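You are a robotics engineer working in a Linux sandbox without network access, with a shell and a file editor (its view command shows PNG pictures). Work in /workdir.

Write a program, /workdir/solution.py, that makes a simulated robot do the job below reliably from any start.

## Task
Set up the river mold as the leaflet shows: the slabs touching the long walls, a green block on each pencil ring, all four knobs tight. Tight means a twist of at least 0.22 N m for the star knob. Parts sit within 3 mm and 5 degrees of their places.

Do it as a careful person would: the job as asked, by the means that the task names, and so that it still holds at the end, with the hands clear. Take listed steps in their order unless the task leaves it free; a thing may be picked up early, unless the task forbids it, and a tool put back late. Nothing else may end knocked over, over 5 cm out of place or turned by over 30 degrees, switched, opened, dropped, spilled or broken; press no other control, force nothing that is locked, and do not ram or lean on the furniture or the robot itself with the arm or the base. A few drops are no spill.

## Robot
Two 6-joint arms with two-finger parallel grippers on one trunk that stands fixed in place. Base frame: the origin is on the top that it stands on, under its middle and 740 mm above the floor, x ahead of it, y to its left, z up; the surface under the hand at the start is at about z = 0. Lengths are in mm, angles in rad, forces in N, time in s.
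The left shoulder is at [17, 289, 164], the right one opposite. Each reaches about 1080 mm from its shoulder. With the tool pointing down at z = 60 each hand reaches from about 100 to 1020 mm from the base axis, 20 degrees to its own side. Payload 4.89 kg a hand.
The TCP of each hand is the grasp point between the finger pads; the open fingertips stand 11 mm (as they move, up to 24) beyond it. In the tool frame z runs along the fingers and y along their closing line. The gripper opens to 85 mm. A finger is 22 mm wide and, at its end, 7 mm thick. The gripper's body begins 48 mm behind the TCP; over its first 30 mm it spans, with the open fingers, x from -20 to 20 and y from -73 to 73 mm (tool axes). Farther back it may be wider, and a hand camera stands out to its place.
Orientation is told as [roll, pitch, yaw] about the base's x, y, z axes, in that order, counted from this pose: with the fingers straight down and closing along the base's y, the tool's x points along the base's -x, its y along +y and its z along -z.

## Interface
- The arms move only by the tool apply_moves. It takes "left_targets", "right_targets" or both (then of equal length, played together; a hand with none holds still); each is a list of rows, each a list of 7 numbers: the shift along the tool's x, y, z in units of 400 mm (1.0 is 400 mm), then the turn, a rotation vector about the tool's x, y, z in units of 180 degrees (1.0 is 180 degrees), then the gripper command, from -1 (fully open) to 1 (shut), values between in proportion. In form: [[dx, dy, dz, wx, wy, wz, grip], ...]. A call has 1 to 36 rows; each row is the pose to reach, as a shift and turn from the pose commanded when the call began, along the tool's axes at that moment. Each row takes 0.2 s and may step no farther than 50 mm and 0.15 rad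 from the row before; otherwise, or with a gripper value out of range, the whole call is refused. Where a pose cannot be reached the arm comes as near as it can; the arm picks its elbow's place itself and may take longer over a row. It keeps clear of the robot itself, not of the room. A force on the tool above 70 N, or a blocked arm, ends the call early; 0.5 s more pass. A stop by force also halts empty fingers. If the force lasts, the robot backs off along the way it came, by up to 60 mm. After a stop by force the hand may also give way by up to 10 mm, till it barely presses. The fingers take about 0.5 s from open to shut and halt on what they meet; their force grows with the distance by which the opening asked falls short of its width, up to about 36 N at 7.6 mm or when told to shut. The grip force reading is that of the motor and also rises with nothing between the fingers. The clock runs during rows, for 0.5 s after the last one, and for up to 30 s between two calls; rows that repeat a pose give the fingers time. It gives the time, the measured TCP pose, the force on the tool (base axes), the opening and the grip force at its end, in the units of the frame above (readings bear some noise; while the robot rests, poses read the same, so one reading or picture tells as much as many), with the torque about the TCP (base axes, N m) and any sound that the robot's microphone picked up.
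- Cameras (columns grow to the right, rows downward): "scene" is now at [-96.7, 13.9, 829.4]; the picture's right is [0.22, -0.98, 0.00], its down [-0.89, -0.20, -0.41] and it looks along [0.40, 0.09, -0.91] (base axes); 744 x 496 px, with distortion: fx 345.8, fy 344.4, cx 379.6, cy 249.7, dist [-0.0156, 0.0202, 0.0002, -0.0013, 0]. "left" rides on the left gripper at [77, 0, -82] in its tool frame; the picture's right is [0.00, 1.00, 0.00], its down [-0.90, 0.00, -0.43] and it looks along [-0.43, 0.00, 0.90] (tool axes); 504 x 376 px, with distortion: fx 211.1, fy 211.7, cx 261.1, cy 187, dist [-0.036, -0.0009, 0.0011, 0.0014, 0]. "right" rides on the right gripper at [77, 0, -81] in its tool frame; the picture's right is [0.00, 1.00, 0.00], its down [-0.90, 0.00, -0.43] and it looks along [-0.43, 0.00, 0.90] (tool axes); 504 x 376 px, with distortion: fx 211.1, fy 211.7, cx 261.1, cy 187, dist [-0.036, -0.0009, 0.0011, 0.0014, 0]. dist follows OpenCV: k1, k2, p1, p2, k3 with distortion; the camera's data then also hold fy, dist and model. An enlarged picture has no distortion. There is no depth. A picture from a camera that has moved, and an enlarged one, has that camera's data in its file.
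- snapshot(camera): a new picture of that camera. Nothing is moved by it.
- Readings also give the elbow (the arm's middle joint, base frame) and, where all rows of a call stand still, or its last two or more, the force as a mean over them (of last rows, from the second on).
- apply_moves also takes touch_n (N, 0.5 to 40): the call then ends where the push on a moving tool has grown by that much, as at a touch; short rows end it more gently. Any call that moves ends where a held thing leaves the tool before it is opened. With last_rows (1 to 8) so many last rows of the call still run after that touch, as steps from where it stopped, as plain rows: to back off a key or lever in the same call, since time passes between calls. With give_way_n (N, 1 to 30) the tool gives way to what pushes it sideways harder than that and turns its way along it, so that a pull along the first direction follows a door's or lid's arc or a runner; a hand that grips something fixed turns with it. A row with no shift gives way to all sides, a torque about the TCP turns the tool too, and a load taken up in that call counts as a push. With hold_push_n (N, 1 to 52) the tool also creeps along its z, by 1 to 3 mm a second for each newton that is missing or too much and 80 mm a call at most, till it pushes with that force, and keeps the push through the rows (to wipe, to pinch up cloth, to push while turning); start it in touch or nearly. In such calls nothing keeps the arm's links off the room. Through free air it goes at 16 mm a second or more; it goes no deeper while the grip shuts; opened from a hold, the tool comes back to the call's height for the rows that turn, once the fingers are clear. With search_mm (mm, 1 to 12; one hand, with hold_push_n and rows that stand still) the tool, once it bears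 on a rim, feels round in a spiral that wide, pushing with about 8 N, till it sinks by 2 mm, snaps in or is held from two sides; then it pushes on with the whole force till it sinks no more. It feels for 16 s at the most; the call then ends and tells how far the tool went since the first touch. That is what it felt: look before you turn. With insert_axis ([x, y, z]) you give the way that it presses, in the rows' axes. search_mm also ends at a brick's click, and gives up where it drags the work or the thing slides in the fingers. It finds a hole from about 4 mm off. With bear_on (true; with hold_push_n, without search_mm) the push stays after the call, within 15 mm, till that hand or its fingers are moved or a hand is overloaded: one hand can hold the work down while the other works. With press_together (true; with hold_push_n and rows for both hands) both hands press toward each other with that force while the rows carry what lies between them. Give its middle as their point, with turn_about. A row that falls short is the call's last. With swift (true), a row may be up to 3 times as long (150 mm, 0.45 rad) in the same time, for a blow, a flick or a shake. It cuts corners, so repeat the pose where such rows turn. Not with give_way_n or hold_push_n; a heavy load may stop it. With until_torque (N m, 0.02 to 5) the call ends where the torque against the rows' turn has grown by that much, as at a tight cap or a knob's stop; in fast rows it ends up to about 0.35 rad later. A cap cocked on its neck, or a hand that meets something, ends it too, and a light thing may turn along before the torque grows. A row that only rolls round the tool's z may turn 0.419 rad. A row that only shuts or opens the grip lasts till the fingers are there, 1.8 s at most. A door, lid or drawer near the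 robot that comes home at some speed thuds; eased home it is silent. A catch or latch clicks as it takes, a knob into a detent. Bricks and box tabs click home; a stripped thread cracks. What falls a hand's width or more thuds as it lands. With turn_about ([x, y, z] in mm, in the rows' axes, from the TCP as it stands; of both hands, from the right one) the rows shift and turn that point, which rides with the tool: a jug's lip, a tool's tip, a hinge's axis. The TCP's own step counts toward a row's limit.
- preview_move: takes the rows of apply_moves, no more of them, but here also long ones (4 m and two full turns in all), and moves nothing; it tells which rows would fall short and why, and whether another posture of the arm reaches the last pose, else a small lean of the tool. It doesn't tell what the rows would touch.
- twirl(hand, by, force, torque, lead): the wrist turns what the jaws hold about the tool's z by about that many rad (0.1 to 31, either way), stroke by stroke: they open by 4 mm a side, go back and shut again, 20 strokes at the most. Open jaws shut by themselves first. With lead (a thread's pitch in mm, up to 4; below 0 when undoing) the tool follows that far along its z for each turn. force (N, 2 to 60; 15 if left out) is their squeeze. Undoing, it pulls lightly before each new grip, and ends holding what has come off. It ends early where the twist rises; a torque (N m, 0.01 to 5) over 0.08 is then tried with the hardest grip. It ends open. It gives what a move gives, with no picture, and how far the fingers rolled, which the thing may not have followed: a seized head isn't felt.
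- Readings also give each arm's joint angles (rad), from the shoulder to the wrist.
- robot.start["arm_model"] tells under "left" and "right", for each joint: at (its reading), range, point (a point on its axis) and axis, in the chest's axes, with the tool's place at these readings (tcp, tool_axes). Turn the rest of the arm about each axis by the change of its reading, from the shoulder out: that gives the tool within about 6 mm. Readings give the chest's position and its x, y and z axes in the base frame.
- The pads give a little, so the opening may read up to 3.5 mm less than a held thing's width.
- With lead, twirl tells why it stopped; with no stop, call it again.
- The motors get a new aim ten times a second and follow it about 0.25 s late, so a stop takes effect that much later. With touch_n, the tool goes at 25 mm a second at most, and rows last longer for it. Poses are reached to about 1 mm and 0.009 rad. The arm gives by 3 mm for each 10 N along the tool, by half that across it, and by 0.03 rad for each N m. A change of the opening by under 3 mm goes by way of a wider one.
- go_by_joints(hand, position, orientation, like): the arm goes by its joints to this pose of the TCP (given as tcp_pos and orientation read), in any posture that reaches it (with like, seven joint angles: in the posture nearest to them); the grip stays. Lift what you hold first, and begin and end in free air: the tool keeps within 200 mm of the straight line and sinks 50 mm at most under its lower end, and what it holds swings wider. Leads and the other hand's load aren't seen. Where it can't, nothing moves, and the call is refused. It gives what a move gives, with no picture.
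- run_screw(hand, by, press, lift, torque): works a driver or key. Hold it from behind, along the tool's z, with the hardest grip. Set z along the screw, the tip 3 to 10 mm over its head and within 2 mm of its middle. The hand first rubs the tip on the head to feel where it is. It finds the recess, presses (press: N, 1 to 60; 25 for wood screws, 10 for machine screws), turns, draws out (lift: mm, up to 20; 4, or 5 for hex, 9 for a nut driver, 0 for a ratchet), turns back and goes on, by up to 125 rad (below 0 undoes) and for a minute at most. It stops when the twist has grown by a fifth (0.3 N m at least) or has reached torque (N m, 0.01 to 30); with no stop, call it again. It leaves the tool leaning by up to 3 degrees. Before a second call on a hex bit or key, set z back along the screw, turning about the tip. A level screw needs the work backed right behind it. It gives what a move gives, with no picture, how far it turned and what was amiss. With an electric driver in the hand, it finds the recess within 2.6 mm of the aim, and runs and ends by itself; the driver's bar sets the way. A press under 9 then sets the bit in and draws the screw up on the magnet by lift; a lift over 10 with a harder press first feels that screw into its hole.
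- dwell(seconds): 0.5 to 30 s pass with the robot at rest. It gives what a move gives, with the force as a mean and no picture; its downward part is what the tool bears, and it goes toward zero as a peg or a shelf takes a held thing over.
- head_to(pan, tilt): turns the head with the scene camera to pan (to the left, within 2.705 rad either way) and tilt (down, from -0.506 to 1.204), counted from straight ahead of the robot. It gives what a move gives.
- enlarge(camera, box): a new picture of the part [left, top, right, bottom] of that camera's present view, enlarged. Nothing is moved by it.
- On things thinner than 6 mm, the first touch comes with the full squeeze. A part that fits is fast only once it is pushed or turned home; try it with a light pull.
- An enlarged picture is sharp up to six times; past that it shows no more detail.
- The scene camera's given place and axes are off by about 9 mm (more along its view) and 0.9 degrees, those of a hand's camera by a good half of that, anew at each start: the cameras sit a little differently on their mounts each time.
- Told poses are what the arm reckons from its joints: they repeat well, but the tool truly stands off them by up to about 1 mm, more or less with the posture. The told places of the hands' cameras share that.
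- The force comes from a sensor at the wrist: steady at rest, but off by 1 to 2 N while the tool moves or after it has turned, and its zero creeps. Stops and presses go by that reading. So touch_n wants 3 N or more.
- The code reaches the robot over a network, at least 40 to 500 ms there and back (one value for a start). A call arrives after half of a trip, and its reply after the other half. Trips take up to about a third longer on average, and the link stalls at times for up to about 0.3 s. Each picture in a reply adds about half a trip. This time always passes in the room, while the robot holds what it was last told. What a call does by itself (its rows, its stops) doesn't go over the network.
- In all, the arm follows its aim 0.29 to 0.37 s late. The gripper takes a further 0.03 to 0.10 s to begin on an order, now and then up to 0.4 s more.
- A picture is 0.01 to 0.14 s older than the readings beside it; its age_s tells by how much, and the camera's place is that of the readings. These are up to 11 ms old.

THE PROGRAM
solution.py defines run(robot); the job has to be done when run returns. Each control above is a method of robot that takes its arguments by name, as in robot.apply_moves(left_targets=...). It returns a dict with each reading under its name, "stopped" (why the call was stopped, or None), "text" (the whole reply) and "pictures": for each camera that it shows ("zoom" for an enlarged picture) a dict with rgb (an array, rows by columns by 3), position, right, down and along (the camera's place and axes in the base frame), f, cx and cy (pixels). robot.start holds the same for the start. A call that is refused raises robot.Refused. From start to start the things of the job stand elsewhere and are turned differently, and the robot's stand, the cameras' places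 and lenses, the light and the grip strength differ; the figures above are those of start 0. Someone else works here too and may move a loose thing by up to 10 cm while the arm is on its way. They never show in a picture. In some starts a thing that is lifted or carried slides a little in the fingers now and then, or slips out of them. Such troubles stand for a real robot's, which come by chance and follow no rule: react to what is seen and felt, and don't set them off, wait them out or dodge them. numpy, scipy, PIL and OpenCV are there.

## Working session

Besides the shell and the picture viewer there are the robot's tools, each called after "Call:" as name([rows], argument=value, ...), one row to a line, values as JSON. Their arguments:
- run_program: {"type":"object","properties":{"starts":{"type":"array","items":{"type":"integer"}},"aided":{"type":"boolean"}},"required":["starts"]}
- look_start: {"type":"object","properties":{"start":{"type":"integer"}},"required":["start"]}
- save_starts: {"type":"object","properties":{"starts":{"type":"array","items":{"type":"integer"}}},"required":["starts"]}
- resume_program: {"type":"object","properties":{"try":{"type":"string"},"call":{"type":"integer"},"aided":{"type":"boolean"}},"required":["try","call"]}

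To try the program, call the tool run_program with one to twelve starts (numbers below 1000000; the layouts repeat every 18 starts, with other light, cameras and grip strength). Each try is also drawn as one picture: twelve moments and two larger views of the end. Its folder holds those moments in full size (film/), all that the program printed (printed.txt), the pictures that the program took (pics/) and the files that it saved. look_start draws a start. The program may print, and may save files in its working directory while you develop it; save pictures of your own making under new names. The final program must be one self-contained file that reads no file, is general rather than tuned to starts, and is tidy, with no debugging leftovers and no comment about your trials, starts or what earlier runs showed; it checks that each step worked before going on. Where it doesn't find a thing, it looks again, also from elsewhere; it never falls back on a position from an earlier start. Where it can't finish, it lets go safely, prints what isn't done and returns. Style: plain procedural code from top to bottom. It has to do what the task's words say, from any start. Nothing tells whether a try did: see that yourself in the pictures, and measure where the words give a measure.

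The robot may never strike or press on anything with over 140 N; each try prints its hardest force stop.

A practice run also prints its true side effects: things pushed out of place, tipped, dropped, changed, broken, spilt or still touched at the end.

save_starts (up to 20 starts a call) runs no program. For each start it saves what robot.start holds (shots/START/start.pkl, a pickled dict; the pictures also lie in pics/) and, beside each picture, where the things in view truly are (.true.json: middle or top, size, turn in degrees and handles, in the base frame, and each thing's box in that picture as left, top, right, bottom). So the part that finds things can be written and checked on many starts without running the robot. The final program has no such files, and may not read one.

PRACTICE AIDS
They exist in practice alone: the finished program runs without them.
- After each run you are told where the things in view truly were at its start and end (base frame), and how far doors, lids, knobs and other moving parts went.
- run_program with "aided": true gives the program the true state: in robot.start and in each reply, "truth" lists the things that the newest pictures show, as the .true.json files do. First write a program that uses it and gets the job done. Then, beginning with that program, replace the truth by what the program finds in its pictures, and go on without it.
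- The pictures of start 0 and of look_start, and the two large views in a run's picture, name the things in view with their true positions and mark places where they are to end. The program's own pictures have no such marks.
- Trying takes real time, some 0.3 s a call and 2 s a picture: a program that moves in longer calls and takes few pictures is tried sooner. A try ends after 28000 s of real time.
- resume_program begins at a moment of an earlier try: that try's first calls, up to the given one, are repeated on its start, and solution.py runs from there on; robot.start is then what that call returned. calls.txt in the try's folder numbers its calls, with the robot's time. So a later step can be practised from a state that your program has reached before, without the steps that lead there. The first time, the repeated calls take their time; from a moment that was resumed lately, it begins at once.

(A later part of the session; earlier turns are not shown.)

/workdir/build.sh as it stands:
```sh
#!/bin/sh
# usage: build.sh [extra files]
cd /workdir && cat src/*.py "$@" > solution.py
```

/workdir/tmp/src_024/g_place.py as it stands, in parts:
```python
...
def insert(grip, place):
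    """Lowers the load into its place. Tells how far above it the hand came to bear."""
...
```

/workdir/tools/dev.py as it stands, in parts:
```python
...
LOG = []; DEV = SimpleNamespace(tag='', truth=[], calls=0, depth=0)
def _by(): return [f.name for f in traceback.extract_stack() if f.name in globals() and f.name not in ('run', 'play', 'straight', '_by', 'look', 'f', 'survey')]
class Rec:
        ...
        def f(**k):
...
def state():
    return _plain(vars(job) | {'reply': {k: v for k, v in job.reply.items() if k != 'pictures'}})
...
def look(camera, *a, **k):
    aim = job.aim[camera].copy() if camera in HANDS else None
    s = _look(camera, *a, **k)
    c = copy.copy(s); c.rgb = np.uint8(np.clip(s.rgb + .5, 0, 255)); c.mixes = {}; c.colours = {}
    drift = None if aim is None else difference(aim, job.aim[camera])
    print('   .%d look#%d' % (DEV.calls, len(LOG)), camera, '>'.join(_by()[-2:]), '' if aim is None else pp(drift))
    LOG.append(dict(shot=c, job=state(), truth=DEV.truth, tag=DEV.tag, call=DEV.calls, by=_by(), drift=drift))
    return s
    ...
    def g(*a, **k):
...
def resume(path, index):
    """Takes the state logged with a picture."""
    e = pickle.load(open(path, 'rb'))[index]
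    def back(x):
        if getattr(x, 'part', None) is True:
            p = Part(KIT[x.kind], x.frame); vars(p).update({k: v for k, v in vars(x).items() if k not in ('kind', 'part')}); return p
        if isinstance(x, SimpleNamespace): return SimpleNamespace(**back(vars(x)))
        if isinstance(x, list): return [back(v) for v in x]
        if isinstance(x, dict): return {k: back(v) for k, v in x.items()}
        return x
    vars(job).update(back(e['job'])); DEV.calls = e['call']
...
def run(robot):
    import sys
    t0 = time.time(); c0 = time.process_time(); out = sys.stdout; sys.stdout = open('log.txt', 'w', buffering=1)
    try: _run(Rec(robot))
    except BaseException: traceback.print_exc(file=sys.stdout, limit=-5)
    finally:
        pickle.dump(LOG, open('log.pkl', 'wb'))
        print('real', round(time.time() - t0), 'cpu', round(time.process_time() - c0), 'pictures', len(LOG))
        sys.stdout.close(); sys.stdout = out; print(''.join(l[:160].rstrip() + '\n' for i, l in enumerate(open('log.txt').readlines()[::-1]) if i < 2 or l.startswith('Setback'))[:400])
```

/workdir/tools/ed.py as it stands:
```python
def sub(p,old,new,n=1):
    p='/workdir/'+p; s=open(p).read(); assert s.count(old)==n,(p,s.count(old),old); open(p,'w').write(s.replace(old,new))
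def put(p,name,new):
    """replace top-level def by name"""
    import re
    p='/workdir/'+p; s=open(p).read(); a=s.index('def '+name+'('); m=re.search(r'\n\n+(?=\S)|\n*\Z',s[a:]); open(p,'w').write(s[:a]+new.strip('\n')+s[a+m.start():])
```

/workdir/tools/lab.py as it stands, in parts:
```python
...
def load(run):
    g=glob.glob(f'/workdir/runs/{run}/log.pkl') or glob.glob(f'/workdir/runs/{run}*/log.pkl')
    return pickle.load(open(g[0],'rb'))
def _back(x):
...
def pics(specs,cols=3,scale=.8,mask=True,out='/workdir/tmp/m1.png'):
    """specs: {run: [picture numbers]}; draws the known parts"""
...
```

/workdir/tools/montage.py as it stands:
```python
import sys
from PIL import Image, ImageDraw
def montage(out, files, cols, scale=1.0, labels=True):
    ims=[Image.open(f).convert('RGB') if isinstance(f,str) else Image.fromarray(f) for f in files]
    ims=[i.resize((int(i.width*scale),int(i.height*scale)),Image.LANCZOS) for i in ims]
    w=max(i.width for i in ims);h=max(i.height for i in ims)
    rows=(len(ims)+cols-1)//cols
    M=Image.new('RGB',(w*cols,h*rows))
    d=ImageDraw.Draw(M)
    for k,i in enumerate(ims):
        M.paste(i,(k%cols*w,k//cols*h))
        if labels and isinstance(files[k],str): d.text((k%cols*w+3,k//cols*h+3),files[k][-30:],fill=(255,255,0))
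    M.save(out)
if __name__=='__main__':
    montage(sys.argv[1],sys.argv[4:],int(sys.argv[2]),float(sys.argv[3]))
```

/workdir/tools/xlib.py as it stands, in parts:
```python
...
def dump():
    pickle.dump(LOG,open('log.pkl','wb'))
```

Call:
run_program(starts=[54,55,56,58,60,61,62,63], aided=true)

```text
start 54: the program ran to its end; ended at 1617 s after 700 calls; force stops 0; side effects: none; picture: runs/024_start54/film.png
truly, at the start (base frame, mm): walnut slab middle [390.0, 302.0, 10.0], turned 173.0 degrees; long wall middle [327.0, 514.0, 22.0], turned 5.0 degrees; short wall middle [519.0, -74.0, 22.0], turned -5.0 degrees; clamp bar middle [428.0, -290.0, 7.0], turned -87.0 degrees; walnut slab middle [404.0, 417.0, 10.0], turned -5.0 degrees; short wall middle [225.0, -88.0, 22.0], turned 178.0 degrees; clamp bar middle [461.0, -228.0, 7.0], turned 94.0 degrees; hold-down block middle [196.0, 98.0, 12.0], turned 43.0 degrees; hold-down block middle [61.0, -174.0, 12.0], turned -98.0 degrees; hold-down block middle [147.0, -72.0, 12.0], turned 17.0 degrees; hold-down block middle [422.0, -126.0, 12.0], turned -45.0 degrees; star knob middle [419.0, -416.0, 10.0], turned -16.0 degrees; star knob middle [254.0, -344.0, 10.0], turned 71.0 degrees; star knob middle [609.0, -326.0, 10.0], turned 14.0 degrees; star knob middle [285.0, -165.0, 10.0], turned 122.0 degrees; leaflet middle [650.0, 78.0, 133.0], turned -90.0 degrees
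truly, at the end (base frame, mm): walnut slab middle [375.0, 304.0, 10.0], turned 178.0 degrees; long wall middle [454.0, 90.0, 40.0], turned -90.0 degrees; short wall middle [368.0, 227.0, 40.0], turned -90.0 degrees; clamp bar middle [427.0, -301.0, 7.0], turned -93.0 degrees; walnut slab middle [412.0, 92.0, 28.0], turned -90.0 degrees; long wall middle [283.0, 91.0, 40.0], turned 90.0 degrees; short wall middle [368.0, -45.0, 40.0], turned 90.0 degrees; clamp bar middle [461.0, -228.0, 7.0], turned 94.0 degrees; hold-down block middle [196.0, 98.0, 12.0], turned 43.0 degrees; hold-down block middle [61.0, -174.0, 12.0], turned -98.0 degrees; hold-down block middle [147.0, -72.0, 12.0], turned 17.0 degrees; hold-down block middle [422.0, -126.0, 12.0], turned -45.0 degrees; star knob middle [419.0, -416.0, 10.0], turned -16.0 degrees; star knob middle [254.0, -344.0, 10.0], turned 71.0 degrees; star knob middle [609.0, -326.0, 10.0], turned 14.0 degrees; star knob middle [285.0, -165.0, 10.0], turned 122.0 degrees
truly, parts that move: brown mailer right inner wall turns from 90 (shut) to 0 (open) degrees: 0 at the start, 0 to 0 on the way, 0 at the end
real 2590 cpu 553 pictures 370
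Not in place: slab, block, block, block, block, bar, bar, knob, knob, knob, knob
Setback: no way for the right hand to [ 179. -198.   81.]
Setback: no way for the right hand to [ 179. -198.   81.]
Setback: no way for the right hand to [ 197. -162.   81.]
Setback: no way for the right hand to [ 179. -198.   81.]
Setback: no way for the right hand to [ 197. -162.   81.

start 55: the program did not end by itself; ended at 939 s after 444 calls; force stops 0; side effects: none; picture: runs/024_start55/film.png
truly, at the start (base frame, mm): walnut slab middle [392.0, 317.0, 10.0], turned 180.0 degrees; long wall middle [378.0, 582.0, 22.0], turned -171.0 degrees; short wall middle [366.0, -126.0, 22.0], turned -73.0 degrees; clamp bar middle [431.0, -441.0, 7.0], turned -86.0 degrees; walnut slab middle [336.0, 419.0, 10.0], turned -4.0 degrees; long wall middle [517.0, 507.0, 22.0], turned 173.0 degrees; short wall middle [202.0, -66.0, 22.0], turned -33.0 degrees; clamp bar middle [508.0, -351.0, 7.0], turned -111.0 degrees; hold-down block middle [279.0, -225.0, 12.0], turned -48.0 degrees; hold-down block middle [489.0, -176.0, 12.0], turned -33.0 degrees; hold-down block middle [222.0, 178.0, 12.0], turned -109.0 degrees; hold-down block middle [424.0, -194.0, 12.0], turned -179.0 degrees; star knob middle [84.0, -122.0, 10.0], turned -38.0 degrees; star knob middle [178.0, -272.0, 10.0], turned -122.0 degrees; star knob middle [289.0, -359.0, 10.0], turned -89.0 degrees; star knob middle [564.0, -182.0, 10.0], turned 22.0 degrees
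truly, at the end (base frame, mm):

start 56: the program ran to its end; ended at 946 s after 395 calls; force stops 0; side effects: none; picture: runs/024_start56/film.png
truly, at the start (base frame, mm): walnut slab middle [159.0, 273.0, 10.0], turned 17.0 degrees; long wall middle [425.0, 615.0, 22.0], turned 172.0 degrees; short wall middle [386.0, -98.0, 22.0], turned 79.0 degrees; clamp bar middle [552.0, -252.0, 7.0], turned -76.0 degrees; walnut slab middle [361.0, 394.0, 10.0], turned -1.0 degrees; long wall middle [514.0, 469.0, 22.0], turned 4.0 degrees; short wall middle [345.0, -186.0, 22.0], turned -103.0 degrees; clamp bar middle [349.0, -332.0, 7.0], turned -87.0 degrees; hold-down block middle [195.0, -25.0, 12.0], turned 63.0 degrees; hold-down block middle [231.0, 32.0, 12.0], turned 47.0 degrees; hold-down block middle [226.0, 93.0, 12.0], turned -164.0 degrees; hold-down block middle [492.0, -377.0, 12.0], turned -171.0 degrees; star knob middle [181.0, -94.0, 10.0], turned -148.0 degrees; star knob middle [398.0, -437.0, 10.0], turned 106.0 degrees; star knob middle [305.0, -262.0, 10.0], turned -56.0 degrees; star knob middle [151.0, -224.0, 10.0], turned -119.0 degrees
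truly, at the end (base frame, mm): walnut slab middle [159.0, 273.0, 10.0], turned 17.0 degrees; long wall middle [453.0, 90.0, 40.0], turned -90.0 degrees; short wall middle [386.0, -98.0, 22.0], turned 79.0 degrees; clamp bar middle [552.0, -252.0, 7.0], turned -76.0 degrees; walnut slab middle [361.0, 394.0, 10.0], turned -1.0 degrees; long wall middle [346.0, 237.0, 28.0], turned 28.0 degrees; short wall middle [345.0, -186.0, 22.0], turned -103.0 degrees; clamp bar middle [349.0, -332.0, 7.0], turned -87.0 degrees; hold-down block middle [195.0, -25.0, 12.0], turned 63.0 degrees; hold-down block middle [231.0, 32.0, 12.0], turned 47.0 degrees; hold-down block middle [226.0, 93.0, 12.0], turned -164.0 degrees; hold-down block middle [492.0, -377.0, 12.0], turned -171.0 degrees; star knob middle [181.0, -94.0, 10.0], turned -148.0 degrees; star knob middle [398.0, -437.0, 10.0], turned 106.0 degrees; star knob middle [305.0, -262.0, 10.0], turned -56.0 degrees; star knob middle [151.0, -224.0, 10.0], turned -119.0 degrees
real 1474 cpu 299 pictures 218
Not in place: long wall, short wall, short wall, slab, slab, block, block, block, block, bar, bar, knob, knob, knob, knob
Setback: given up
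Setback: given up
Setback: given up
Setback: given up
Setback: given up
Setback: given up
Setback: given up
Setback: given up
Setback: given up
Setback: given up
Setback: given up
Setback: given up
Setback: given up
Setback: give

start 58: the program ran to its end; ended at 1994 s after 668 calls; force stops 0; side effects: none; picture: runs/024_start58/film.png
truly, at the start (base frame, mm): walnut slab middle [293.0, 304.0, 10.0], turned 5.0 degrees; long wall middle [403.0, 476.0, 22.0], turned -5.0 degrees; short wall middle [466.0, -409.0, 22.0], turned 81.0 degrees; clamp bar middle [485.0, -275.0, 7.0], turned -87.0 degrees; walnut slab middle [373.0, 400.0, 10.0], turned 0.0 degrees; long wall middle [431.0, 585.0, 22.0], turned -20.0 degrees; short wall middle [448.0, -175.0, 22.0], turned -90.0 degrees; clamp bar middle [468.0, -328.0, 7.0], turned -91.0 degrees; hold-down block middle [285.0, -165.0, 12.0], turned -169.0 degrees; hold-down block middle [610.0, -201.0, 12.0], turned 177.0 degrees; hold-down block middle [140.0, 97.0, 12.0], turned -147.0 degrees; hold-down block middle [170.0, 45.0, 12.0], turned 3.0 degrees; star knob middle [423.0, -131.0, 10.0], turned 173.0 degrees; star knob middle [100.0, -169.0, 10.0], turned -78.0 degrees; leaflet middle [615.0, 81.0, 133.0], turned -96.0 degrees
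truly, at the end (base frame, mm): walnut slab middle [324.0, 89.0, 28.0], turned 90.0 degrees; long wall middle [282.0, 90.0, 40.0], turned 90.0 degrees; short wall middle [368.0, 227.0, 40.0], turned 90.0 degrees; clamp bar middle [563.0, -287.0, 7.0], turned -87.0 degrees; walnut slab middle [412.0, 92.0, 28.0], turned -90.0 degrees; long wall middle [454.0, 90.0, 40.0], turned -90.0 degrees; short wall middle [369.0, -46.0, 40.0], turned -90.0 degrees; clamp bar middle [468.0, -328.0, 7.0], turned -91.0 degrees; hold-down block middle [318.0, 169.0, 53.0], turned 158.0 degrees; hold-down block middle [610.0, -201.0, 12.0], turned 177.0 degrees; hold-down block middle [463.0, -197.0, 12.0], turned 155.0 degrees; hold-down block middle [409.0, -161.0, 12.0], turned 19.0 degrees; star knob middle [424.0, -119.0, 10.0], turned 178.0 degrees; star knob middle [207.0, -388.0, 10.0], turned -66.0 degrees; star knob middle [100.0, -169.0, 10.0], turned -78.0 degrees; address label middle [306.0, 832.0, 75.0], turned -90.0 degrees
real 2867 cpu 679 pictures 271
Not in place: block, block, block, block, bar, bar, knob, knob, knob, knob
Setback: the right hand stopped on its way: let go on purpose
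Setback: the left hand stopped on its way: let go on purpose
Setback: the slab isn't where it was
Setback: a short wall was hemmed in
Setback: a short wall was hemmed in
Setback: a short wall was hemmed in
Setback: no short wall is

start 60: the program ran to its end; ended at 1000 s after 481 calls; force stops 0; side effects: none; picture: runs/024_start60/film.png
truly, at the start (base frame, mm): walnut slab middle [373.0, 310.0, 10.0], turned 0.0 degrees; long wall middle [455.0, 471.0, 22.0], turned 5.0 degrees; short wall middle [473.0, -97.0, 22.0], turned -85.0 degrees; clamp bar middle [462.0, -269.0, 7.0], turned -90.0 degrees; walnut slab middle [373.0, 400.0, 10.0], turned 0.0 degrees; long wall middle [357.0, 590.0, 22.0], turned -172.0 degrees; short wall middle [534.0, -193.0, 22.0], turned 117.0 degrees; clamp bar middle [584.0, -380.0, 7.0], turned 80.0 degrees; hold-down block middle [314.0, -155.0, 12.0], turned 92.0 degrees; hold-down block middle [111.0, 11.0, 12.0], turned -81.0 degrees; hold-down block middle [286.0, -259.0, 12.0], turned 4.0 degrees; hold-down block middle [184.0, 137.0, 12.0], turned -163.0 degrees; star knob middle [227.0, -156.0, 10.0], turned -150.0 degrees; star knob middle [268.0, -391.0, 10.0], turned 127.0 degrees; star knob middle [382.0, -199.0, 10.0], turned -15.0 degrees; leaflet middle [647.0, 149.0, 133.0], turned -90.0 degrees
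truly, at the end (base frame, mm): walnut slab middle [378.0, 290.0, 10.0], turned 3.0 degrees; long wall middle [453.0, 90.0, 40.0], turned -90.0 degrees; short wall middle [407.0, 346.0, 6.0], turned -139.0 degrees; clamp bar middle [462.0, -269.0, 7.0], turned -90.0 degrees; walnut slab middle [300.0, 431.0, 10.0], turned 0.0 degrees; long wall middle [283.0, 90.0, 40.0], turned 90.0 degrees; short wall middle [369.0, 226.0, 40.0], turned 90.0 degrees; clamp bar middle [584.0, -380.0, 7.0], turned 80.0 degrees; hold-down block middle [314.0, -155.0, 12.0], turned 92.0 degrees; hold-down block middle [111.0, 11.0, 12.0], turned -81.0 degrees; hold-down block middle [286.0, -259.0, 12.0], turned 4.0 degrees; hold-down block middle [184.0, 137.0, 12.0], turned -163.0 degrees; star knob middle [227.0, -156.0, 10.0], turned -150.0 degrees; star knob middle [268.0, -391.0, 10.0], turned 127.0 degrees; star knob middle [382.0, -199.0, 10.0], turned -15.0 degrees; address label middle [306.0, 832.0, 75.0], turned -90.0 degrees
truly, parts that move: brown mailer right inner wall turns from 90 (shut) to 0 (open) degrees: 0 at the start, 0 to 0 on the way, 0 at the end
real 1500 cpu 223 pictures 228
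Not in place: short wall, slab, slab, block, block, block, block, bar, bar, knob, knob, knob, knob
Setback: a short wall was hemmed in
Setback: a short wall was hemmed in
Setback: a short wall was hemmed in
Setback: a short wall was hemmed in
Setback: a short wall was hemmed in
Setback: a short wall was hemmed in
Setback: a short wall was hemmed in
Setback: a short w

start 61: the program ran to its end; ended at 1279 s after 623 calls; force stops 0; side effects: none; picture: runs/024_start61/film.png
truly, at the start (base frame, mm): walnut slab middle [398.0, 311.0, 10.0], turned -1.0 degrees; short wall middle [166.0, -87.0, 22.0], turned -3.0 degrees; clamp bar middle [490.0, -267.0, 7.0], turned -82.0 degrees; walnut slab middle [383.0, 405.0, 10.0], turned 0.0 degrees; short wall middle [641.0, -154.0, 22.0], turned 65.0 degrees; clamp bar middle [469.0, -333.0, 7.0], turned -88.0 degrees; hold-down block middle [281.0, -151.0, 12.0], turned -109.0 degrees; hold-down block middle [331.0, -271.0, 12.0], turned -144.0 degrees; hold-down block middle [215.0, -186.0, 12.0], turned -5.0 degrees; hold-down block middle [195.0, 102.0, 12.0], turned -100.0 degrees; star knob middle [61.0, -292.0, 10.0], turned -154.0 degrees; star knob middle [68.0, -178.0, 10.0], turned -88.0 degrees; star knob middle [441.0, -137.0, 10.0], turned -126.0 degrees; leaflet middle [647.0, 148.0, 133.0], turned -90.0 degrees
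truly, at the end (base frame, mm): walnut slab middle [324.0, 89.0, 28.0], turned 90.0 degrees; long wall middle [454.0, 90.0, 40.0], turned -90.0 degrees; short wall middle [368.0, -46.0, 40.0], turned -90.0 degrees; clamp bar middle [571.0, -252.0, 7.0], turned -90.0 degrees; walnut slab middle [412.0, 92.0, 28.0], turned -90.0 degrees; long wall middle [282.0, 90.0, 40.0], turned 90.0 degrees; short wall middle [368.0, 227.0, 40.0], turned 90.0 degrees; clamp bar middle [469.0, -333.0, 7.0], turned -88.0 degrees; hold-down block middle [422.0, 22.0, 50.0], turned 9.0 degrees; hold-down block middle [315.0, 19.0, 50.0], turned -114.0 degrees; hold-down block middle [375.0, 49.0, 33.0], turned 88.0 degrees; hold-down block middle [314.0, 159.0, 50.0], turned -35.0 degrees; star knob middle [68.0, -178.0, 10.0], turned -88.0 degrees; star knob middle [441.0, -137.0, 10.0], turned -126.0 degrees; star knob middle [242.0, -391.0, 10.0], turned 145.0 degrees; address label middle [306.0, 832.0, 75.0], turned -90.0 degrees
truly, parts that move: brown mailer right inner wall turns from 90 (shut) to 0 (open) degrees: 0 at the start, 0 to 0 on the way, 0 at the end
<string>:1: UserWarning: Gimbal lock detected. Setting third angle to zero since it is not possible to uniquely determine all angles.
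real 1894 cpu 185 pictures 232
Not in place: block, bar, bar, knob, knob, knob, knob
Setback: a block was hemmed in
Setback: a block was hemmed in
Setback: a block was hemmed in
Setback: a block was hemmed in
Setback: a block was hemmed in
Setback: no block is to be found
Setback: a block was hemmed in
Setback: a block was hemmed in
Setback: no block is to be found
Setback: a block was hemmed in
S

start 62: the program ran to its end; ended at 1370 s after 643 calls; force stops 0; side effects: none; picture: runs/024_start62/film.png
truly, at the start (base frame, mm): walnut slab middle [242.0, 306.0, 10.0], turned 4.0 degrees; long wall middle [339.0, 578.0, 22.0], turned -8.0 degrees; short wall middle [454.0, -130.0, 22.0], turned -93.0 degrees; clamp bar middle [494.0, -279.0, 7.0], turned -84.0 degrees; walnut slab middle [304.0, 412.0, 10.0], turned 1.0 degrees; long wall middle [311.0, 486.0, 22.0], turned -175.0 degrees; short wall middle [445.0, -191.0, 22.0], turned 71.0 degrees; clamp bar middle [469.0, -380.0, 7.0], turned -114.0 degrees; hold-down block middle [228.0, -257.0, 12.0], turned 132.0 degrees; hold-down block middle [217.0, -450.0, 12.0], turned -37.0 degrees; hold-down block middle [227.0, -153.0, 12.0], turned 155.0 degrees; hold-down block middle [227.0, -323.0, 12.0], turned 109.0 degrees; star knob middle [198.0, 78.0, 10.0], turned 177.0 degrees; star knob middle [209.0, -80.0, 10.0], turned -19.0 degrees; star knob middle [129.0, -177.0, 10.0], turned 107.0 degrees; star knob middle [316.0, -252.0, 10.0], turned -132.0 degrees
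truly, at the end (base frame, mm): walnut slab middle [324.0, 89.0, 28.0], turned 90.0 degrees; long wall middle [454.0, 90.0, 40.0], turned -90.0 degrees; short wall middle [369.0, 227.0, 40.0], turned -90.0 degrees; clamp bar middle [369.0, 161.0, 69.0], turned -90.0 degrees; walnut slab middle [412.0, 92.0, 28.0], turned -90.0 degrees; long wall middle [282.0, 90.0, 40.0], turned 90.0 degrees; short wall middle [369.0, -46.0, 40.0], turned 90.0 degrees; clamp bar middle [368.0, 21.0, 69.0], turned -90.0 degrees; hold-down block middle [315.0, 19.0, 50.0], turned 135.0 degrees; hold-down block middle [423.0, 21.0, 50.0], turned -16.0 degrees; hold-down block middle [314.0, 159.0, 50.0], turned 166.0 degrees; hold-down block middle [422.0, 162.0, 50.0], turned -117.0 degrees; star knob middle [224.0, 252.0, 10.0], turned 112.0 degrees; star knob middle [408.0, -175.0, 18.0], turned 1.0 degrees; star knob middle [453.0, 160.0, 93.0], turned 118.0 degrees; star knob middle [283.0, 160.0, 93.0], turned -117.0 degrees
truly, parts that move: brown mailer right inner wall turns from 90 (shut) to 0 (open) degrees: 0 at the start, 0 to 0 on the way, 0 at the end; brown mailer right wall top turns from 90 (shut) to 0 (open) degrees: 0 at the start, 0 to 0 on the way, 0 at the end; brown mailer right front ear turns from 90 (shut) to 0 (open) degrees: -0 at the start, -0 to -0 on the way, -0 at the end
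<string>:1: UserWarning: Gimbal lock detected. Setting third angle to zero since it is not possible to uniquely determine all angles.
<string>:1: UserWarning: Gimbal lock detected. Setting third angle to zero since it is not possible to uniquely determine all angles.
real 1962 cpu 186 pictures 246
Not in place: knob, knob
Setback: a knob was hemmed in
Setback: a knob was hemmed in
Setback: a knob was hemmed in
Setback: a knob was hemmed in
Setback: a knob was hemmed in
Setback: a knob was hemmed in
Setback: a knob was hemmed in
Setback: a knob was hemmed in
Setback: a knob was hemmed in
Setback: a knob was hemmed in
Setback: a knob was hemmed in
Setback: a kno

start 63: the program ran to its end; ended at 1935 s after 935 calls; force stops 0; side effects: none; picture: runs/024_start63/film.png
truly, at the start (base frame, mm): walnut slab middle [366.0, 307.0, 10.0], turned 1.0 degrees; long wall middle [374.0, 502.0, 22.0], turned -8.0 degrees; short wall middle [411.0, -149.0, 22.0], turned 86.0 degrees; clamp bar middle [498.0, -269.0, 7.0], turned -87.0 degrees; walnut slab middle [340.0, 419.0, 10.0], turned 2.0 degrees; long wall middle [267.0, 620.0, 22.0], turned -8.0 degrees; short wall middle [368.0, -430.0, 22.0], turned 162.0 degrees; clamp bar middle [453.0, -327.0, 7.0], turned -90.0 degrees; hold-down block middle [197.0, 13.0, 12.0], turned -36.0 degrees; hold-down block middle [309.0, -312.0, 12.0], turned -4.0 degrees; hold-down block middle [240.0, -206.0, 12.0], turned -26.0 degrees; hold-down block middle [53.0, -278.0, 12.0], turned -58.0 degrees; star knob middle [369.0, -208.0, 10.0], turned 151.0 degrees; star knob middle [479.0, -458.0, 10.0], turned -164.0 degrees; star knob middle [304.0, -210.0, 10.0], turned 162.0 degrees; star knob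 middle [533.0, -145.0, 10.0], turned 56.0 degrees
truly, at the end (base frame, mm): walnut slab middle [324.0, 89.0, 28.0], turned 90.0 degrees; long wall middle [282.0, 90.0, 40.0], turned 90.0 degrees; short wall middle [368.0, 227.0, 40.0], turned 90.0 degrees; clamp bar middle [368.0, 160.0, 69.0], turned -90.0 degrees; walnut slab middle [412.0, 92.0, 28.0], turned -90.0 degrees; long wall middle [454.0, 90.0, 40.0], turned -90.0 degrees; short wall middle [369.0, -46.0, 40.0], turned -90.0 degrees; clamp bar middle [368.0, 21.0, 69.0], turned 90.0 degrees; hold-down block middle [313.0, 158.0, 50.0], turned 23.0 degrees; hold-down block middle [421.0, 161.0, 50.0], turned -75.0 degrees; hold-down block middle [314.0, 25.0, 50.0], turned -69.0 degrees; hold-down block middle [421.0, 21.0, 50.0], turned -90.0 degrees; star knob middle [283.0, 20.0, 93.0], turned 13.0 degrees; star knob middle [453.0, 160.0, 93.0], turned 113.0 degrees; star knob middle [283.0, 160.0, 93.0], turned 138.0 degrees; star knob middle [453.0, 20.0, 93.0], turned 139.0 degrees
<string>:1: UserWarning: Gimbal lock detected. Setting third angle to zero since it is not possible to uniquely determine all angles.
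<string>:1: UserWarning: Gimbal lock detected. Setting third angle to zero since it is not possible to uniquely determine all angles.
<string>:1: UserWarning: Gimbal lock detected. Setting third angle to zero since it is not possible to uniquely determine all angles.
<string>:1: UserWarning: Gimbal lock detected. Setting third angle to zero since it is not possible to uniquely determine all angles.
real 2793 cpu 275 pictures 361
The mold is set up.
Setback: the right hand stopped on its way: let go on purpose
Setback: the right hand stopped on its way: let go on purpose
Setback: the right hand stopped on its way: stopped in row 7 (right hand): the held thing left the tool; the commanded pose is now the measured one
Setback: no room to grip a bar
Setback: the fingers met something on their wa
```

```bash
cd /workdir; ls -la runs/024_start55 | head -20; tail -5 runs/024_start55/printed.txt; tail -5 runs/024_start55/calls.txt | cut -c1-250; tail -25 runs/024_start55/log.txt | cut -c1-220; cat ev
```

```text
total 1648
drwxr-xr-x  4 agent agent    4096 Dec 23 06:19 .
drwxr-xr-x 96 agent agent    4096 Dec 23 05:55 ..
-rw-r--r--  1 agent agent    9825 Jan  1  1970 calls.txt
drwxr-xr-x  2 agent agent    4096 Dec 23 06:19 film
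-rw-r--r--  1 agent agent 1501805 Jan  1  1970 film.png
-rw-r--r--  1 agent agent   43007 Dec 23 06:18 log.txt
drwxr-xr-x  2 agent agent   20480 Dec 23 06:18 pics
-rw-r--r--  1 agent agent       0 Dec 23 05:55 printed.txt
-rw-r--r--  1 agent agent   87570 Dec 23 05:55 solution.py
440 929.6 s snapshot
441 933.5 s apply_moves
442 937.1 s apply_moves
443 937.3 s snapshot
444 938.7 s snapshot
   .420 look#206 right search>view [ 0.53  1.09 -2.24 -0.05  0.04  0.04]
   .421 look#207 scene search>search 
   .422 look#208 left search>search [ 0.78  1.16 -0.71  0.1   0.15 -0.07]
   .423 look#209 right search>search [-0.11 -0.01 -0.01 -0.01  0.01  0.  ]
   .424 look#210 scene search>search 
   .425 t=900.2 r park>travel [ 480.5 -319.3  301.     0.     0.3    0.3] F [0.2, 1.8, 0.0] T [-0.25, -0.02, 0.0] w 85.1 
   .426 t=903.8 l works>travel [ 26.5 651.4 192.2  -0.1  20.   -3.8] F [0.5, -0.4, -0.6] T [0.05, 0.1, -0.02] w 84.7 
   .427 look#211 left search>view [-0.23 -1.86 -0.31 -0.08 -0.11  0.24]
   .428 look#212 scene search>search 
   .429 t=908.5 l park>travel [399.4 479.6 299.3   0.    0.2   0. ] F [0.1, 0.2, -0.7] T [-0.03, 0.0, 0.0] w 84.7 
   .430 t=912.2 r works>travel [372.9  95.1 159.    0.6  -0.1  85.9] F [-0.1, 0.0, -0.2] T [-0.01, -0.03, 0.0] w 85.1 
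   .431 look#213 right search>view [-0.47 -0.58  0.58  0.48 -0.06 -0.05]
   .432 look#214 scene search>search 
   .433 t=916.9 r park>travel [ 480.1 -318.6  301.9   -0.2   -0.4    0. ] F [0.2, 1.7, -0.1] T [-0.25, -0.03, 0.02] w 85.1 
   .434 t=920.5 l works>travel [370.6 201.  197.9   0.1   0.3  85.9] F [-2.8, 1.7, -3.9] T [-0.18, -0.42, -0.05] w 84.4 
   .435 look#215 left search>view [-1.41  0.03  0.22 -0.03  0.28 -0.12]
   .436 look#216 scene search>search 
   .437 t=925.2 l park>travel [400.  479.3 300.7   0.1   0.1  -0.2] F [-0.1, -0.9, 0.2] T [0.13, -0.02, -0.01] w 84.7 
   .438 t=928.5 r works>travel [361.8 -20.2 198.7  -0.2   0.1  56. ] F [0.1, 0.5, -0.4] T [-0.06, -0.01, 0.0] w 85.1 
   .439 look#217 right search>view [-0.39 -0.3   0.54 -0.24  0.05  0.06]
   .440 look#218 scene search>search 
   .441 t=933.5 r park>travel [ 480.3 -319.1  300.1    0.3   -0.1    0. ] F [0.1, 1.6, -0.2] T [-0.21, -0.06, 0.02] w 85.1 
   .442 t=937.1 l works>travel [377.9 300.3 197.2   0.3  -0.2  86.2] F [-2.2, 1.2, -3.2] T [-0.1, -0.33, -0.05] w 84.4 
   .443 look#219 left search>view [ 0.91 -0.82 -0.12  0.23 -0.21  0.15]
   .444 look#220 scene search>search 
#!/bin/sh
# ./ev RUN : short list of events
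./pr $1 "^(PICK|Setback|EXAMINE|PUT_DOWN|TIP|INSERT|Stopped|Trace${2:+|$2})|leant" 400 | sed -E 's/ grooves.*//; s/ \[np.float.*//; s/([0-9])\.[0-9]*( |\])/\1\2/g; s/ -0 / 0 /g; s/^(PUT_DOWN [a-z ]*\[[^]]*\]).*/\1/; s/\[ /[/g; s/ \]/]/g' | uniq -c | sed 's/^ *1 //' | cut -c1-150
```

```bash
cd /workdir && free -m; cat /sys/fs/cgroup/memory.max /sys/fs/cgroup/memory.peak /sys/fs/cgroup/memory.events 2>&1 | head -12; dmesg 2>&1 | tail -5; df -h /workdir | tail -1; du -sh runs; ls -la runs/024_start5*/log.pkl; ulimit -a | head -20
```

```text
               total        used        free      shared  buff/cache   available
Mem:            3984         374        3250          13         605        3610
Swap:              0           0           0
cat: /sys/fs/cgroup/memory.max: No such file or directory
cat: /sys/fs/cgroup/memory.peak: No such file or directory
cat: /sys/fs/cgroup/memory.events: No such file or directory
bash: line 183: dmesg: command not found
/dev/vda        252G   17G   65G  21% /
15G	runs
-rw-r--r-- 1 agent agent 471269362 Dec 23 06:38 runs/024_start54/log.pkl
-rw-r--r-- 1 agent agent 278593745 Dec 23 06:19 runs/024_start56/log.pkl
-rw-r--r-- 1 agent agent 295896839 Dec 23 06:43 runs/024_start58/log.pkl
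real-time non-blocking time  (microseconds, -R) unlimited
core file size              (blocks, -c) 0
data seg size               (kbytes, -d) unlimited
scheduling priority                 (-e) 0
file size                   (blocks, -f) unlimited
pending signals                     (-i) 15873
max locked memory           (kbytes, -l) 8192
max memory size             (kbytes, -m) unlimited
open files                          (-n) 20000
pipe size                (512 bytes, -p) 8
POSIX message queues         (bytes, -q) 819200
real-time priority                  (-r) 0
stack size                  (kbytes, -s) 8192
cpu time                   (seconds, -t) unlimited
max user processes                  (-u) 15873
virtual memory              (kbytes, -v) unlimited
file locks                          (-x) unlimited
```

```bash
cd /workdir && ./ev 024 | grep -v '^INSERT\|^PICK\|let go on purpose' | cut -c1-110 | awk '{k=$0; if (k!=p && k!=pp) print; pp=p; p=k}' | head -230
```

```text
== /workdir/runs/024_start54
TIP slab 8 [412 193 146 0 0 -59]
Setback: the left hand stopped on its way: out of reach
Setback: no way for the left hand to [316 304 52]
Setback: the right hand stopped on its way: out of reach
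EXAMINE slab 1 [400 304 29 0 0 -32]
PUT_DOWN slab [156 -268 0 0 0 67]
Setback: no way for the right hand to [179 -198 81]
PUT_DOWN slab [174 -232 0 0 0 67]
Setback: no way for the right hand to [197 -162 81]
PUT_DOWN slab [156 -268 0 0 0 67]
Setback: no way for the right hand to [179 -198 81]
PUT_DOWN slab [174 -232 0 0 0 67]
Setback: no way for the right hand to [197 -162 81]
PUT_DOWN slab [156 -268 0 0 0 67]
Setback: no way for the right hand to [179 -198 81]
PUT_DOWN slab [174 -232 0 0 0 67]
Setback: no way for the right hand to [197 -162 81]
PUT_DOWN slab [156 -268 0 0 0 67]
Setback: no way for the right hand to [179 -198 81]
PUT_DOWN slab [174 -232 0 0 0 67]
Setback: no way for the right hand to [197 -162 81]
PUT_DOWN slab [156 -268 0 0 0 67]
Setback: no way for the right hand to [179 -198 81]
Stopped: a slab can't be put in its place
PUT_DOWN slab [156 -268 0 0 0 67]
Setback: no way for the right hand to [179 -198 81]
== /workdir/runs/024_start55
TIP long wall 7 [488 315 170 0 0 37]
EXAMINE long wall 1 [506 423 37 4 5 32]
PUT_DOWN long wall [518 470 0 0 0 -24]
TIP short wall 7 [368 108 167 0 0 5]
EXAMINE short wall 1 [660 270 6 -90 0 -1]
TIP short wall 7 [314 96 160 0 3 19]
EXAMINE short wall 1 [204 114 6 90 0 99]
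PUT_DOWN short wall [374 506 0 0 0 0]
== /workdir/runs/024_start56
TIP long wall 10 [413 205 167 0 -0 -30]
      2 Setback: no long wall is to be found
     14 Setback: given up
Stopped: a long wall can't be put in its place
== /workdir/runs/024_start58
TIP long wall 5 [421 335 169 0 0 -35]
EXAMINE long wall 1 [405 470 22 0 0 1]
TIP long wall 5 [438 420 169 0 -0 -43]
EXAMINE long wall 1 [433 559 22 0 0 154]
EXAMINE short wall 2 [465 -410 22 0 0 170]
TIP short wall 5 [416 -15 167 0 0 0]
EXAMINE short wall 1 [474 -175 6 90 0 -163]
PUT_DOWN short wall [426 486 0 0 0 178]
TIP short wall 8 [395 200 167 0 0 -0]
EXAMINE ? ValueError('matmul: Input operand 0 does not have enough dimensions (has 0, gufunc core with signatu
Setback: no short wall is to be found
EXAMINE short wall 1 [401 354 19 135 0 -176]
Setback: a short wall was hemmed in
EXAMINE short wall 1 [401 356 17 52 0 4]
EXAMINE short wall 1 [479 360 6 -90 0 -177]
PUT_DOWN short wall [408 -198 0 0 0 178]
Setback: the slab isn't where it was
EXAMINE slab 2 [373 410 9 0 0 1]
TIP slab 12 [400 91 147 0 -0 -82]
EXAMINE slab 1 [405 316 30 0 -0 -167]
TIP block 12 [315 157 119 0 0 -1]
EXAMINE block 1 [318 167 54 -94 87 153]
PUT_DOWN block [372 -180 0 0 0 -24]
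PUT_DOWN block [426 -216 0 0 0 -24]
PUT_DOWN block [426 -198 0 0 0 -24]
PUT_DOWN block [408 -216 0 0 0 -69]
PUT_DOWN block [426 -234 0 0 0 -69]
PUT_DOWN block [426 -234 0 0 0 -136]
PUT_DOWN block [408 -162 0 0 0 -24]
PUT_DOWN block [372 -216 0 0 0 111]
PUT_DOWN block [426 -234 0 0 0 89]
PUT_DOWN block [462 -216 0 0 0 134]
PUT_DOWN block [372 -216 0 0 0 89]
PUT_DOWN block [372 -252 0 0 0 111]
PUT_DOWN block [462 -216 0 0 0 156]
PUT_DOWN block [408 -234 0 0 0 156]
PUT_DOWN block [462 -198 0 0 0 156]
Stopped: a block can't be put in its place
== /workdir/runs/024_start60
TIP short wall 7 [444 36 167 0 0 12]
EXAMINE short wall 1 [476 -122 6 -90 0 5]
Setback: the short wall isn't where it was
Setback: the fingers met something on their way to the short wall
EXAMINE short wall 1 [483 -84 23 90 0 49]
EXAMINE short wall 1 [476 -122 6 90 0 5]
PUT_DOWN short wall [390 484 0 0 0 0]
TIP short wall 8 [378 198 167 0 -0 0]
EXAMINE ? ValueError('matmul: Input operand 0 does not have enough dimensions (has 0, gufunc core with signatu
Setback: no short wall is to be found
EXAMINE short wall 0 [377 365 5 78 -2 2]
EXAMINE short wall 1 [378 361 20 -135 0 -178]
Setback: a short wall was hemmed in
EXAMINE short wall 1 [377 356 17 -61 1 1]
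EXAMINE short wall 1 [406 346 6 90 0 4]
PUT_DOWN slab [300 430 0 0 0 0]
      9 Setback: a short wall was hemmed in
Stopped: a short wall can't be put in its place
== /workdir/runs/024_start61
TIP short wall 5 [250 -73 137 0 8 -54]
EXAMINE short wall 2 [200 -83 22 0 0 103]
TIP short wall 10 [369 -45 138 0 9 0]
EXAMINE short wall 1 [345 -79 23 -90 12 -95]
PUT_DOWN short wall [480 486 0 0 0 178]
Setback: the block isn't where it was
EXAMINE block 2 [140 -145 12 0 0 -91]
TIP block 5 [313 18 119 0 0 -1]
EXAMINE block 1 [402 -247 14 -5 90 -119]
TIP block 5 [318 -41 118 0 8 -3]
EXAMINE block 2 [220 -100 11 0 0 87]
TIP block 7 [420 21 118 0 0 -2]
EXAMINE block 1 [362 -5 32 43 -87 75]
PUT_DOWN bar [570 -252 0 0 0 0]
PUT_DOWN block [354 -204 15 91 90 0]
EXAMINE block 2 [352 -214 14 1 -90 -93]
PUT_DOWN block [390 -216 0 0 0 0]
Setback: a block was hemmed in
EXAMINE block 0 [364 2 32 0 90 161]
Setback: no block is to be found
EXAMINE block 1 [358 -14 32 -165 -83 125]
Setback: a block was hemmed in
EXAMINE block 1 [370 -1 32 -12 -87 151]
EXAMINE ? ValueError('matmul: Input operand 0 does not have enough dimensions (has 0, gufunc core with signatu
Setback: no block is to be found
EXAMINE block 1 [372 -19 30 -138 89 34]
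Setback: a block was hemmed in
EXAMINE block 1 [373 1 32 25 -85 149]
EXAMINE ? ValueError('matmul: Input operand 0 does not have enough dimensions (has 0, gufunc core with signatu
Setback: no block is to be found
EXAMINE block 1 [375 18 32 -140 86 35]
Setback: a block was hemmed in
EXAMINE block 1 [373 0 33 140 -84 -146]
EXAMINE ? ValueError('matmul: Input operand 0 does not have enough dimensions (has 0, gufunc core with signatu
Setback: no block is to be found
EXAMINE block 1 [375 24 32 -143 85 34]
Setback: a block was hemmed in
EXAMINE block 1 [368 8 32 -177 90 -2]
EXAMINE block 1 [373 24 32 14 86 12]
EXAMINE block 1 [372 6 33 66 -85 105]
EXAMINE block 1 [374 30 32 138 -86 -138]
Stopped: a block can't be put in its place
== /workdir/runs/024_start62
TIP long wall 7 [349 378 299 0 0 28]
EXAMINE long wall 1 [308 484 23 0 0 5]
TIP long wall 8 [300 353 299 0 0 -26]
EXAMINE long wall 1 [309 478 10 -90 0 -178]
Setback: a long wall was hemmed in
EXAMINE long wall 1 [344 538 10 -89 0 -177]
PUT_DOWN long wall [642 -302 0 0 0 89]
TIP block 9 [406 -11 118 0 17 2]
EXAMINE block 2 [406 -96 14 -179 90 -1]
TIP block 9 [429 22 117 0 34 -0]
EXAMINE block 2 [367 -146 11 0 -0 -3]
Setback: a block was hemmed in
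EXAMINE ? ValueError('matmul: Input operand 0 does not have enough dimensions (has 0, gufunc core with signatu
Setback: no block is to be found
EXAMINE block 2 [400 -111 14 -1 90 -2]
Setback: a block was hemmed in
EXAMINE block 1 [396 -121 14 -1 90 -6]
PUT_DOWN block [372 -194 0 0 0 178]
TIP knob 5 [267 43 150 0 -1 -22]
EXAMINE knob 1 [189 -133 9 -180 0 97]
TIP knob 5 [284 159 149 0 0 2]
EXAMINE knob 1 [224 253 9 -180 0 -55]
PUT_DOWN knob [443 -203 18 -91 -90 0]
EXAMINE knob 1 [437 -192 18 168 90 -103]
PUT_DOWN knob [407 -185 18 -89 90 0]
EXAMINE knob 1 [409 -175 18 161 90 -107]
Setback: the knob isn't where it was
EXAMINE knob 1 [-52 673 18 -6 90 177]
      4 Setback: a knob was hemmed in
EXAMINE ? ValueError('matmul: Input operand 0 does not have enough dimensions (has 0, gufunc core with signatu
Setback: a knob was hemmed in
EXAMINE knob 1 [225 253 9 -180 0 99]
      5 Setback: a knob was hemmed in
EXAMINE ? ValueError('matmul: Input operand 0 does not have enough dimensions (has 0, gufunc core with signatu
Setback: a knob was hemmed in
EXAMINE knob 1 [224 252 9 -180 0 -55]
EXAMINE ? ValueError('matmul: Input operand 0 does not have enough dimensions (has 0, gufunc core with signatu
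Stopped: a knob can't be put in its place
== /workdir/runs/024_start63
Setback: the left hand stopped on its way: r10 the held thing left the tool
EXAMINE long wall 1 [375 528 10 -90 0 -7]
PUT_DOWN long wall [156 -196 0 0 0 67]
Setback: the long wall isn't where it was
EXAMINE long wall 1 [154 -188 22 0 0 58]
TIP short wall 6 [372 -82 131 0 17 7]
EXAMINE short wall 1 [375 -158 6 90 0 28]
PUT_DOWN short wall [462 506 0 0 0 0]
TIP slab 7 [396 188 147 0 0 -44]
EXAMINE slab 1 [396 331 10 180 0 -4]
PUT_DOWN slab [422 -169 31 90 0 156]
EXAMINE slab 1 [423 -157 31 89 0 156]
PUT_DOWN slab [372 398 0 0 0 -158]
Setback: the slab has slid in the fingers
PUT_DOWN slab [444 416 0 0 0 -136]
Setback: the block isn't where it was
EXAMINE block 2 [345 -230 12 0 0 176]
TIP block 7 [323 41 118 0 0 -9]
EXAMINE block 1 [330 -70 30 1 0 85]
TIP block 10 [250 -143 105 0 30 128]
EXAMINE block 2 [179 -92 12 0 0 84]
TIP block 7 [424 21 118 0 8 -2]
EXAMINE block 1 [329 0 51 1 0 -90]
PUT_DOWN block [408 -142 0 0 0 -47]
PUT_DOWN block [462 -178 0 0 0 -24]
TIP bar 5 [425 -164 147 0 0 -0]
EXAMINE bar 1 [743 -111 34 73 -10 93]
Setback: the fingers met something on their way to the bar
EXAMINE bar 1 [497 -259 7 0 0 5]
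EXAMINE bar 1 [496 -252 7 0 0 6]
EXAMINE bar 1 [495 -251 7 0 -0 6]
EXAMINE bar 1 [496 -250 7 0 0 6]
Setback: no room to grip a bar
EXAMINE bar 1 [447 -286 7 0 0 6]
PUT_DOWN bar [318 -214 0 0 0 -114]
Setback: the right hand stopped on its way: r7 the held thing left the tool
EXAMINE bar 2 [326 -211 7 0 0 61]
EXAMINE knob 1 [255 -164 9 0 0 49]
EXAMINE knob 1 [395 -210 9 0 0 160]
EXAMINE knob 1 [479 -457 9 0 0 105]
TIP knob 4 [414 -85 147 0 0 5]
EXAMINE knob 1 [399 -305 18 146 90 -141]
TIP knob 4 [504 -31 149 0 -0 27]
EXAMINE knob 1 [542 -184 9 -180 0 -65]
PUT_DOWN knob [336 -142 0 0 0 178]
PUT_DOWN knob [375 -168 18 -69 -90 0]
EXAMINE knob 1 [373 -160 18 -2 -90 -66]
PUT_DOWN knob [357 -187 18 67 -90 0]
```

```bash
cd /workdir && python3 - <<'E'
import sys; sys.path.insert(0,'tools')
from ed import *
sub('tools/dev.py',"    LOG.append(dict(shot=c, job=state(), truth=DEV.truth, tag=DEV.tag, call=DEV.calls, by=_by(), drift=drift))",
"    with open('log.pkl', 'ab') as file: pickle.dump(dict(shot=c, job=state(), truth=DEV.truth, tag=DEV.tag, call=DEV.calls, by=_by(), drift=drift), file)\n    LOG.append(0)")
sub('tools/dev.py',"        pickle.dump(LOG, open('log.pkl', 'wb'))\n","        import resource\n")
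sub('tools/dev.py',"'pictures', len(LOG))","'pictures', len(LOG), 'MB', resource.getrusage(resource.RUSAGE_SELF).ru_maxrss // 1024)")
sub('tools/dev.py',"    e = pickle.load(open(path, 'rb'))[index]\n","    file = open(path, 'rb'); e = pickle.load(file)\n    e = e[index] if isinstance(e, list) else [e, *[pickle.load(file) for _ in range(index)]][-1]\n")
sub('tools/lab.py',"    return pickle.load(open(g[0],'rb'))","    f=open(g[0],'rb'); L=pickle.load(f)\n    if isinstance(L,list): return L\n    L=[L]\n    while f.peek(1): L.append(pickle.load(f))\n    return L")
E
./build.sh; cat > tmp/h2.py <<'E'
from lab import *
pics({'024_start54':[89,108],'024_start60':[-5,-2],'024_start62':[-5,-2],'024_start56':[-2],'024_start61':[-2],'024_start58':[-2]},3,.85,True)
E
./py tmp/h2.py; grep -n "EXAMINE\|Setback\|TIP\|PICK\|PUT" runs/024_start55/log.txt | cut -c1-150 | tail -8
```

```text
148:Setback: the right hand stopped on its way: let go on purpose
253:EXAMINE short wall 1.1 [660.95 270.     6.05 -90.     0.    -1.28] [np.float64(0.93), np.float64(0.95), np.float64(0.96), np.float64(1.04), np.flo
257:PICK short wall right [201.86 -66.95   0.    -0.03  -0.    57.18] grip [ 1.93  0.   47.8   0.    8.59  0.  ] gap 22.0 final True grooves 0.0 loose
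265:TIP short wall 7 [314.9   96.04 160.12  -0.01   3.35  19.17]
269:Setback: the right hand stopped on its way: let go on purpose
389:EXAMINE short wall 1.79 [204.51 114.62   6.21  90.     0.    99.58] [np.float64(1.78), np.float64(1.78), np.float64(1.78), np.float64(1.78), np.fl
392:PICK short wall right [182.8  111.15   6.17  90.     0.    99.54] grip [ 32.    18.52  22.   -90.     0.     0.  ] gap 54.0 final False grooves 0.
419:PUT_DOWN short wall [374. 506.   0.   0.   0.   0.] [354.   506.    47.95   0.     0.     0.  ]
```

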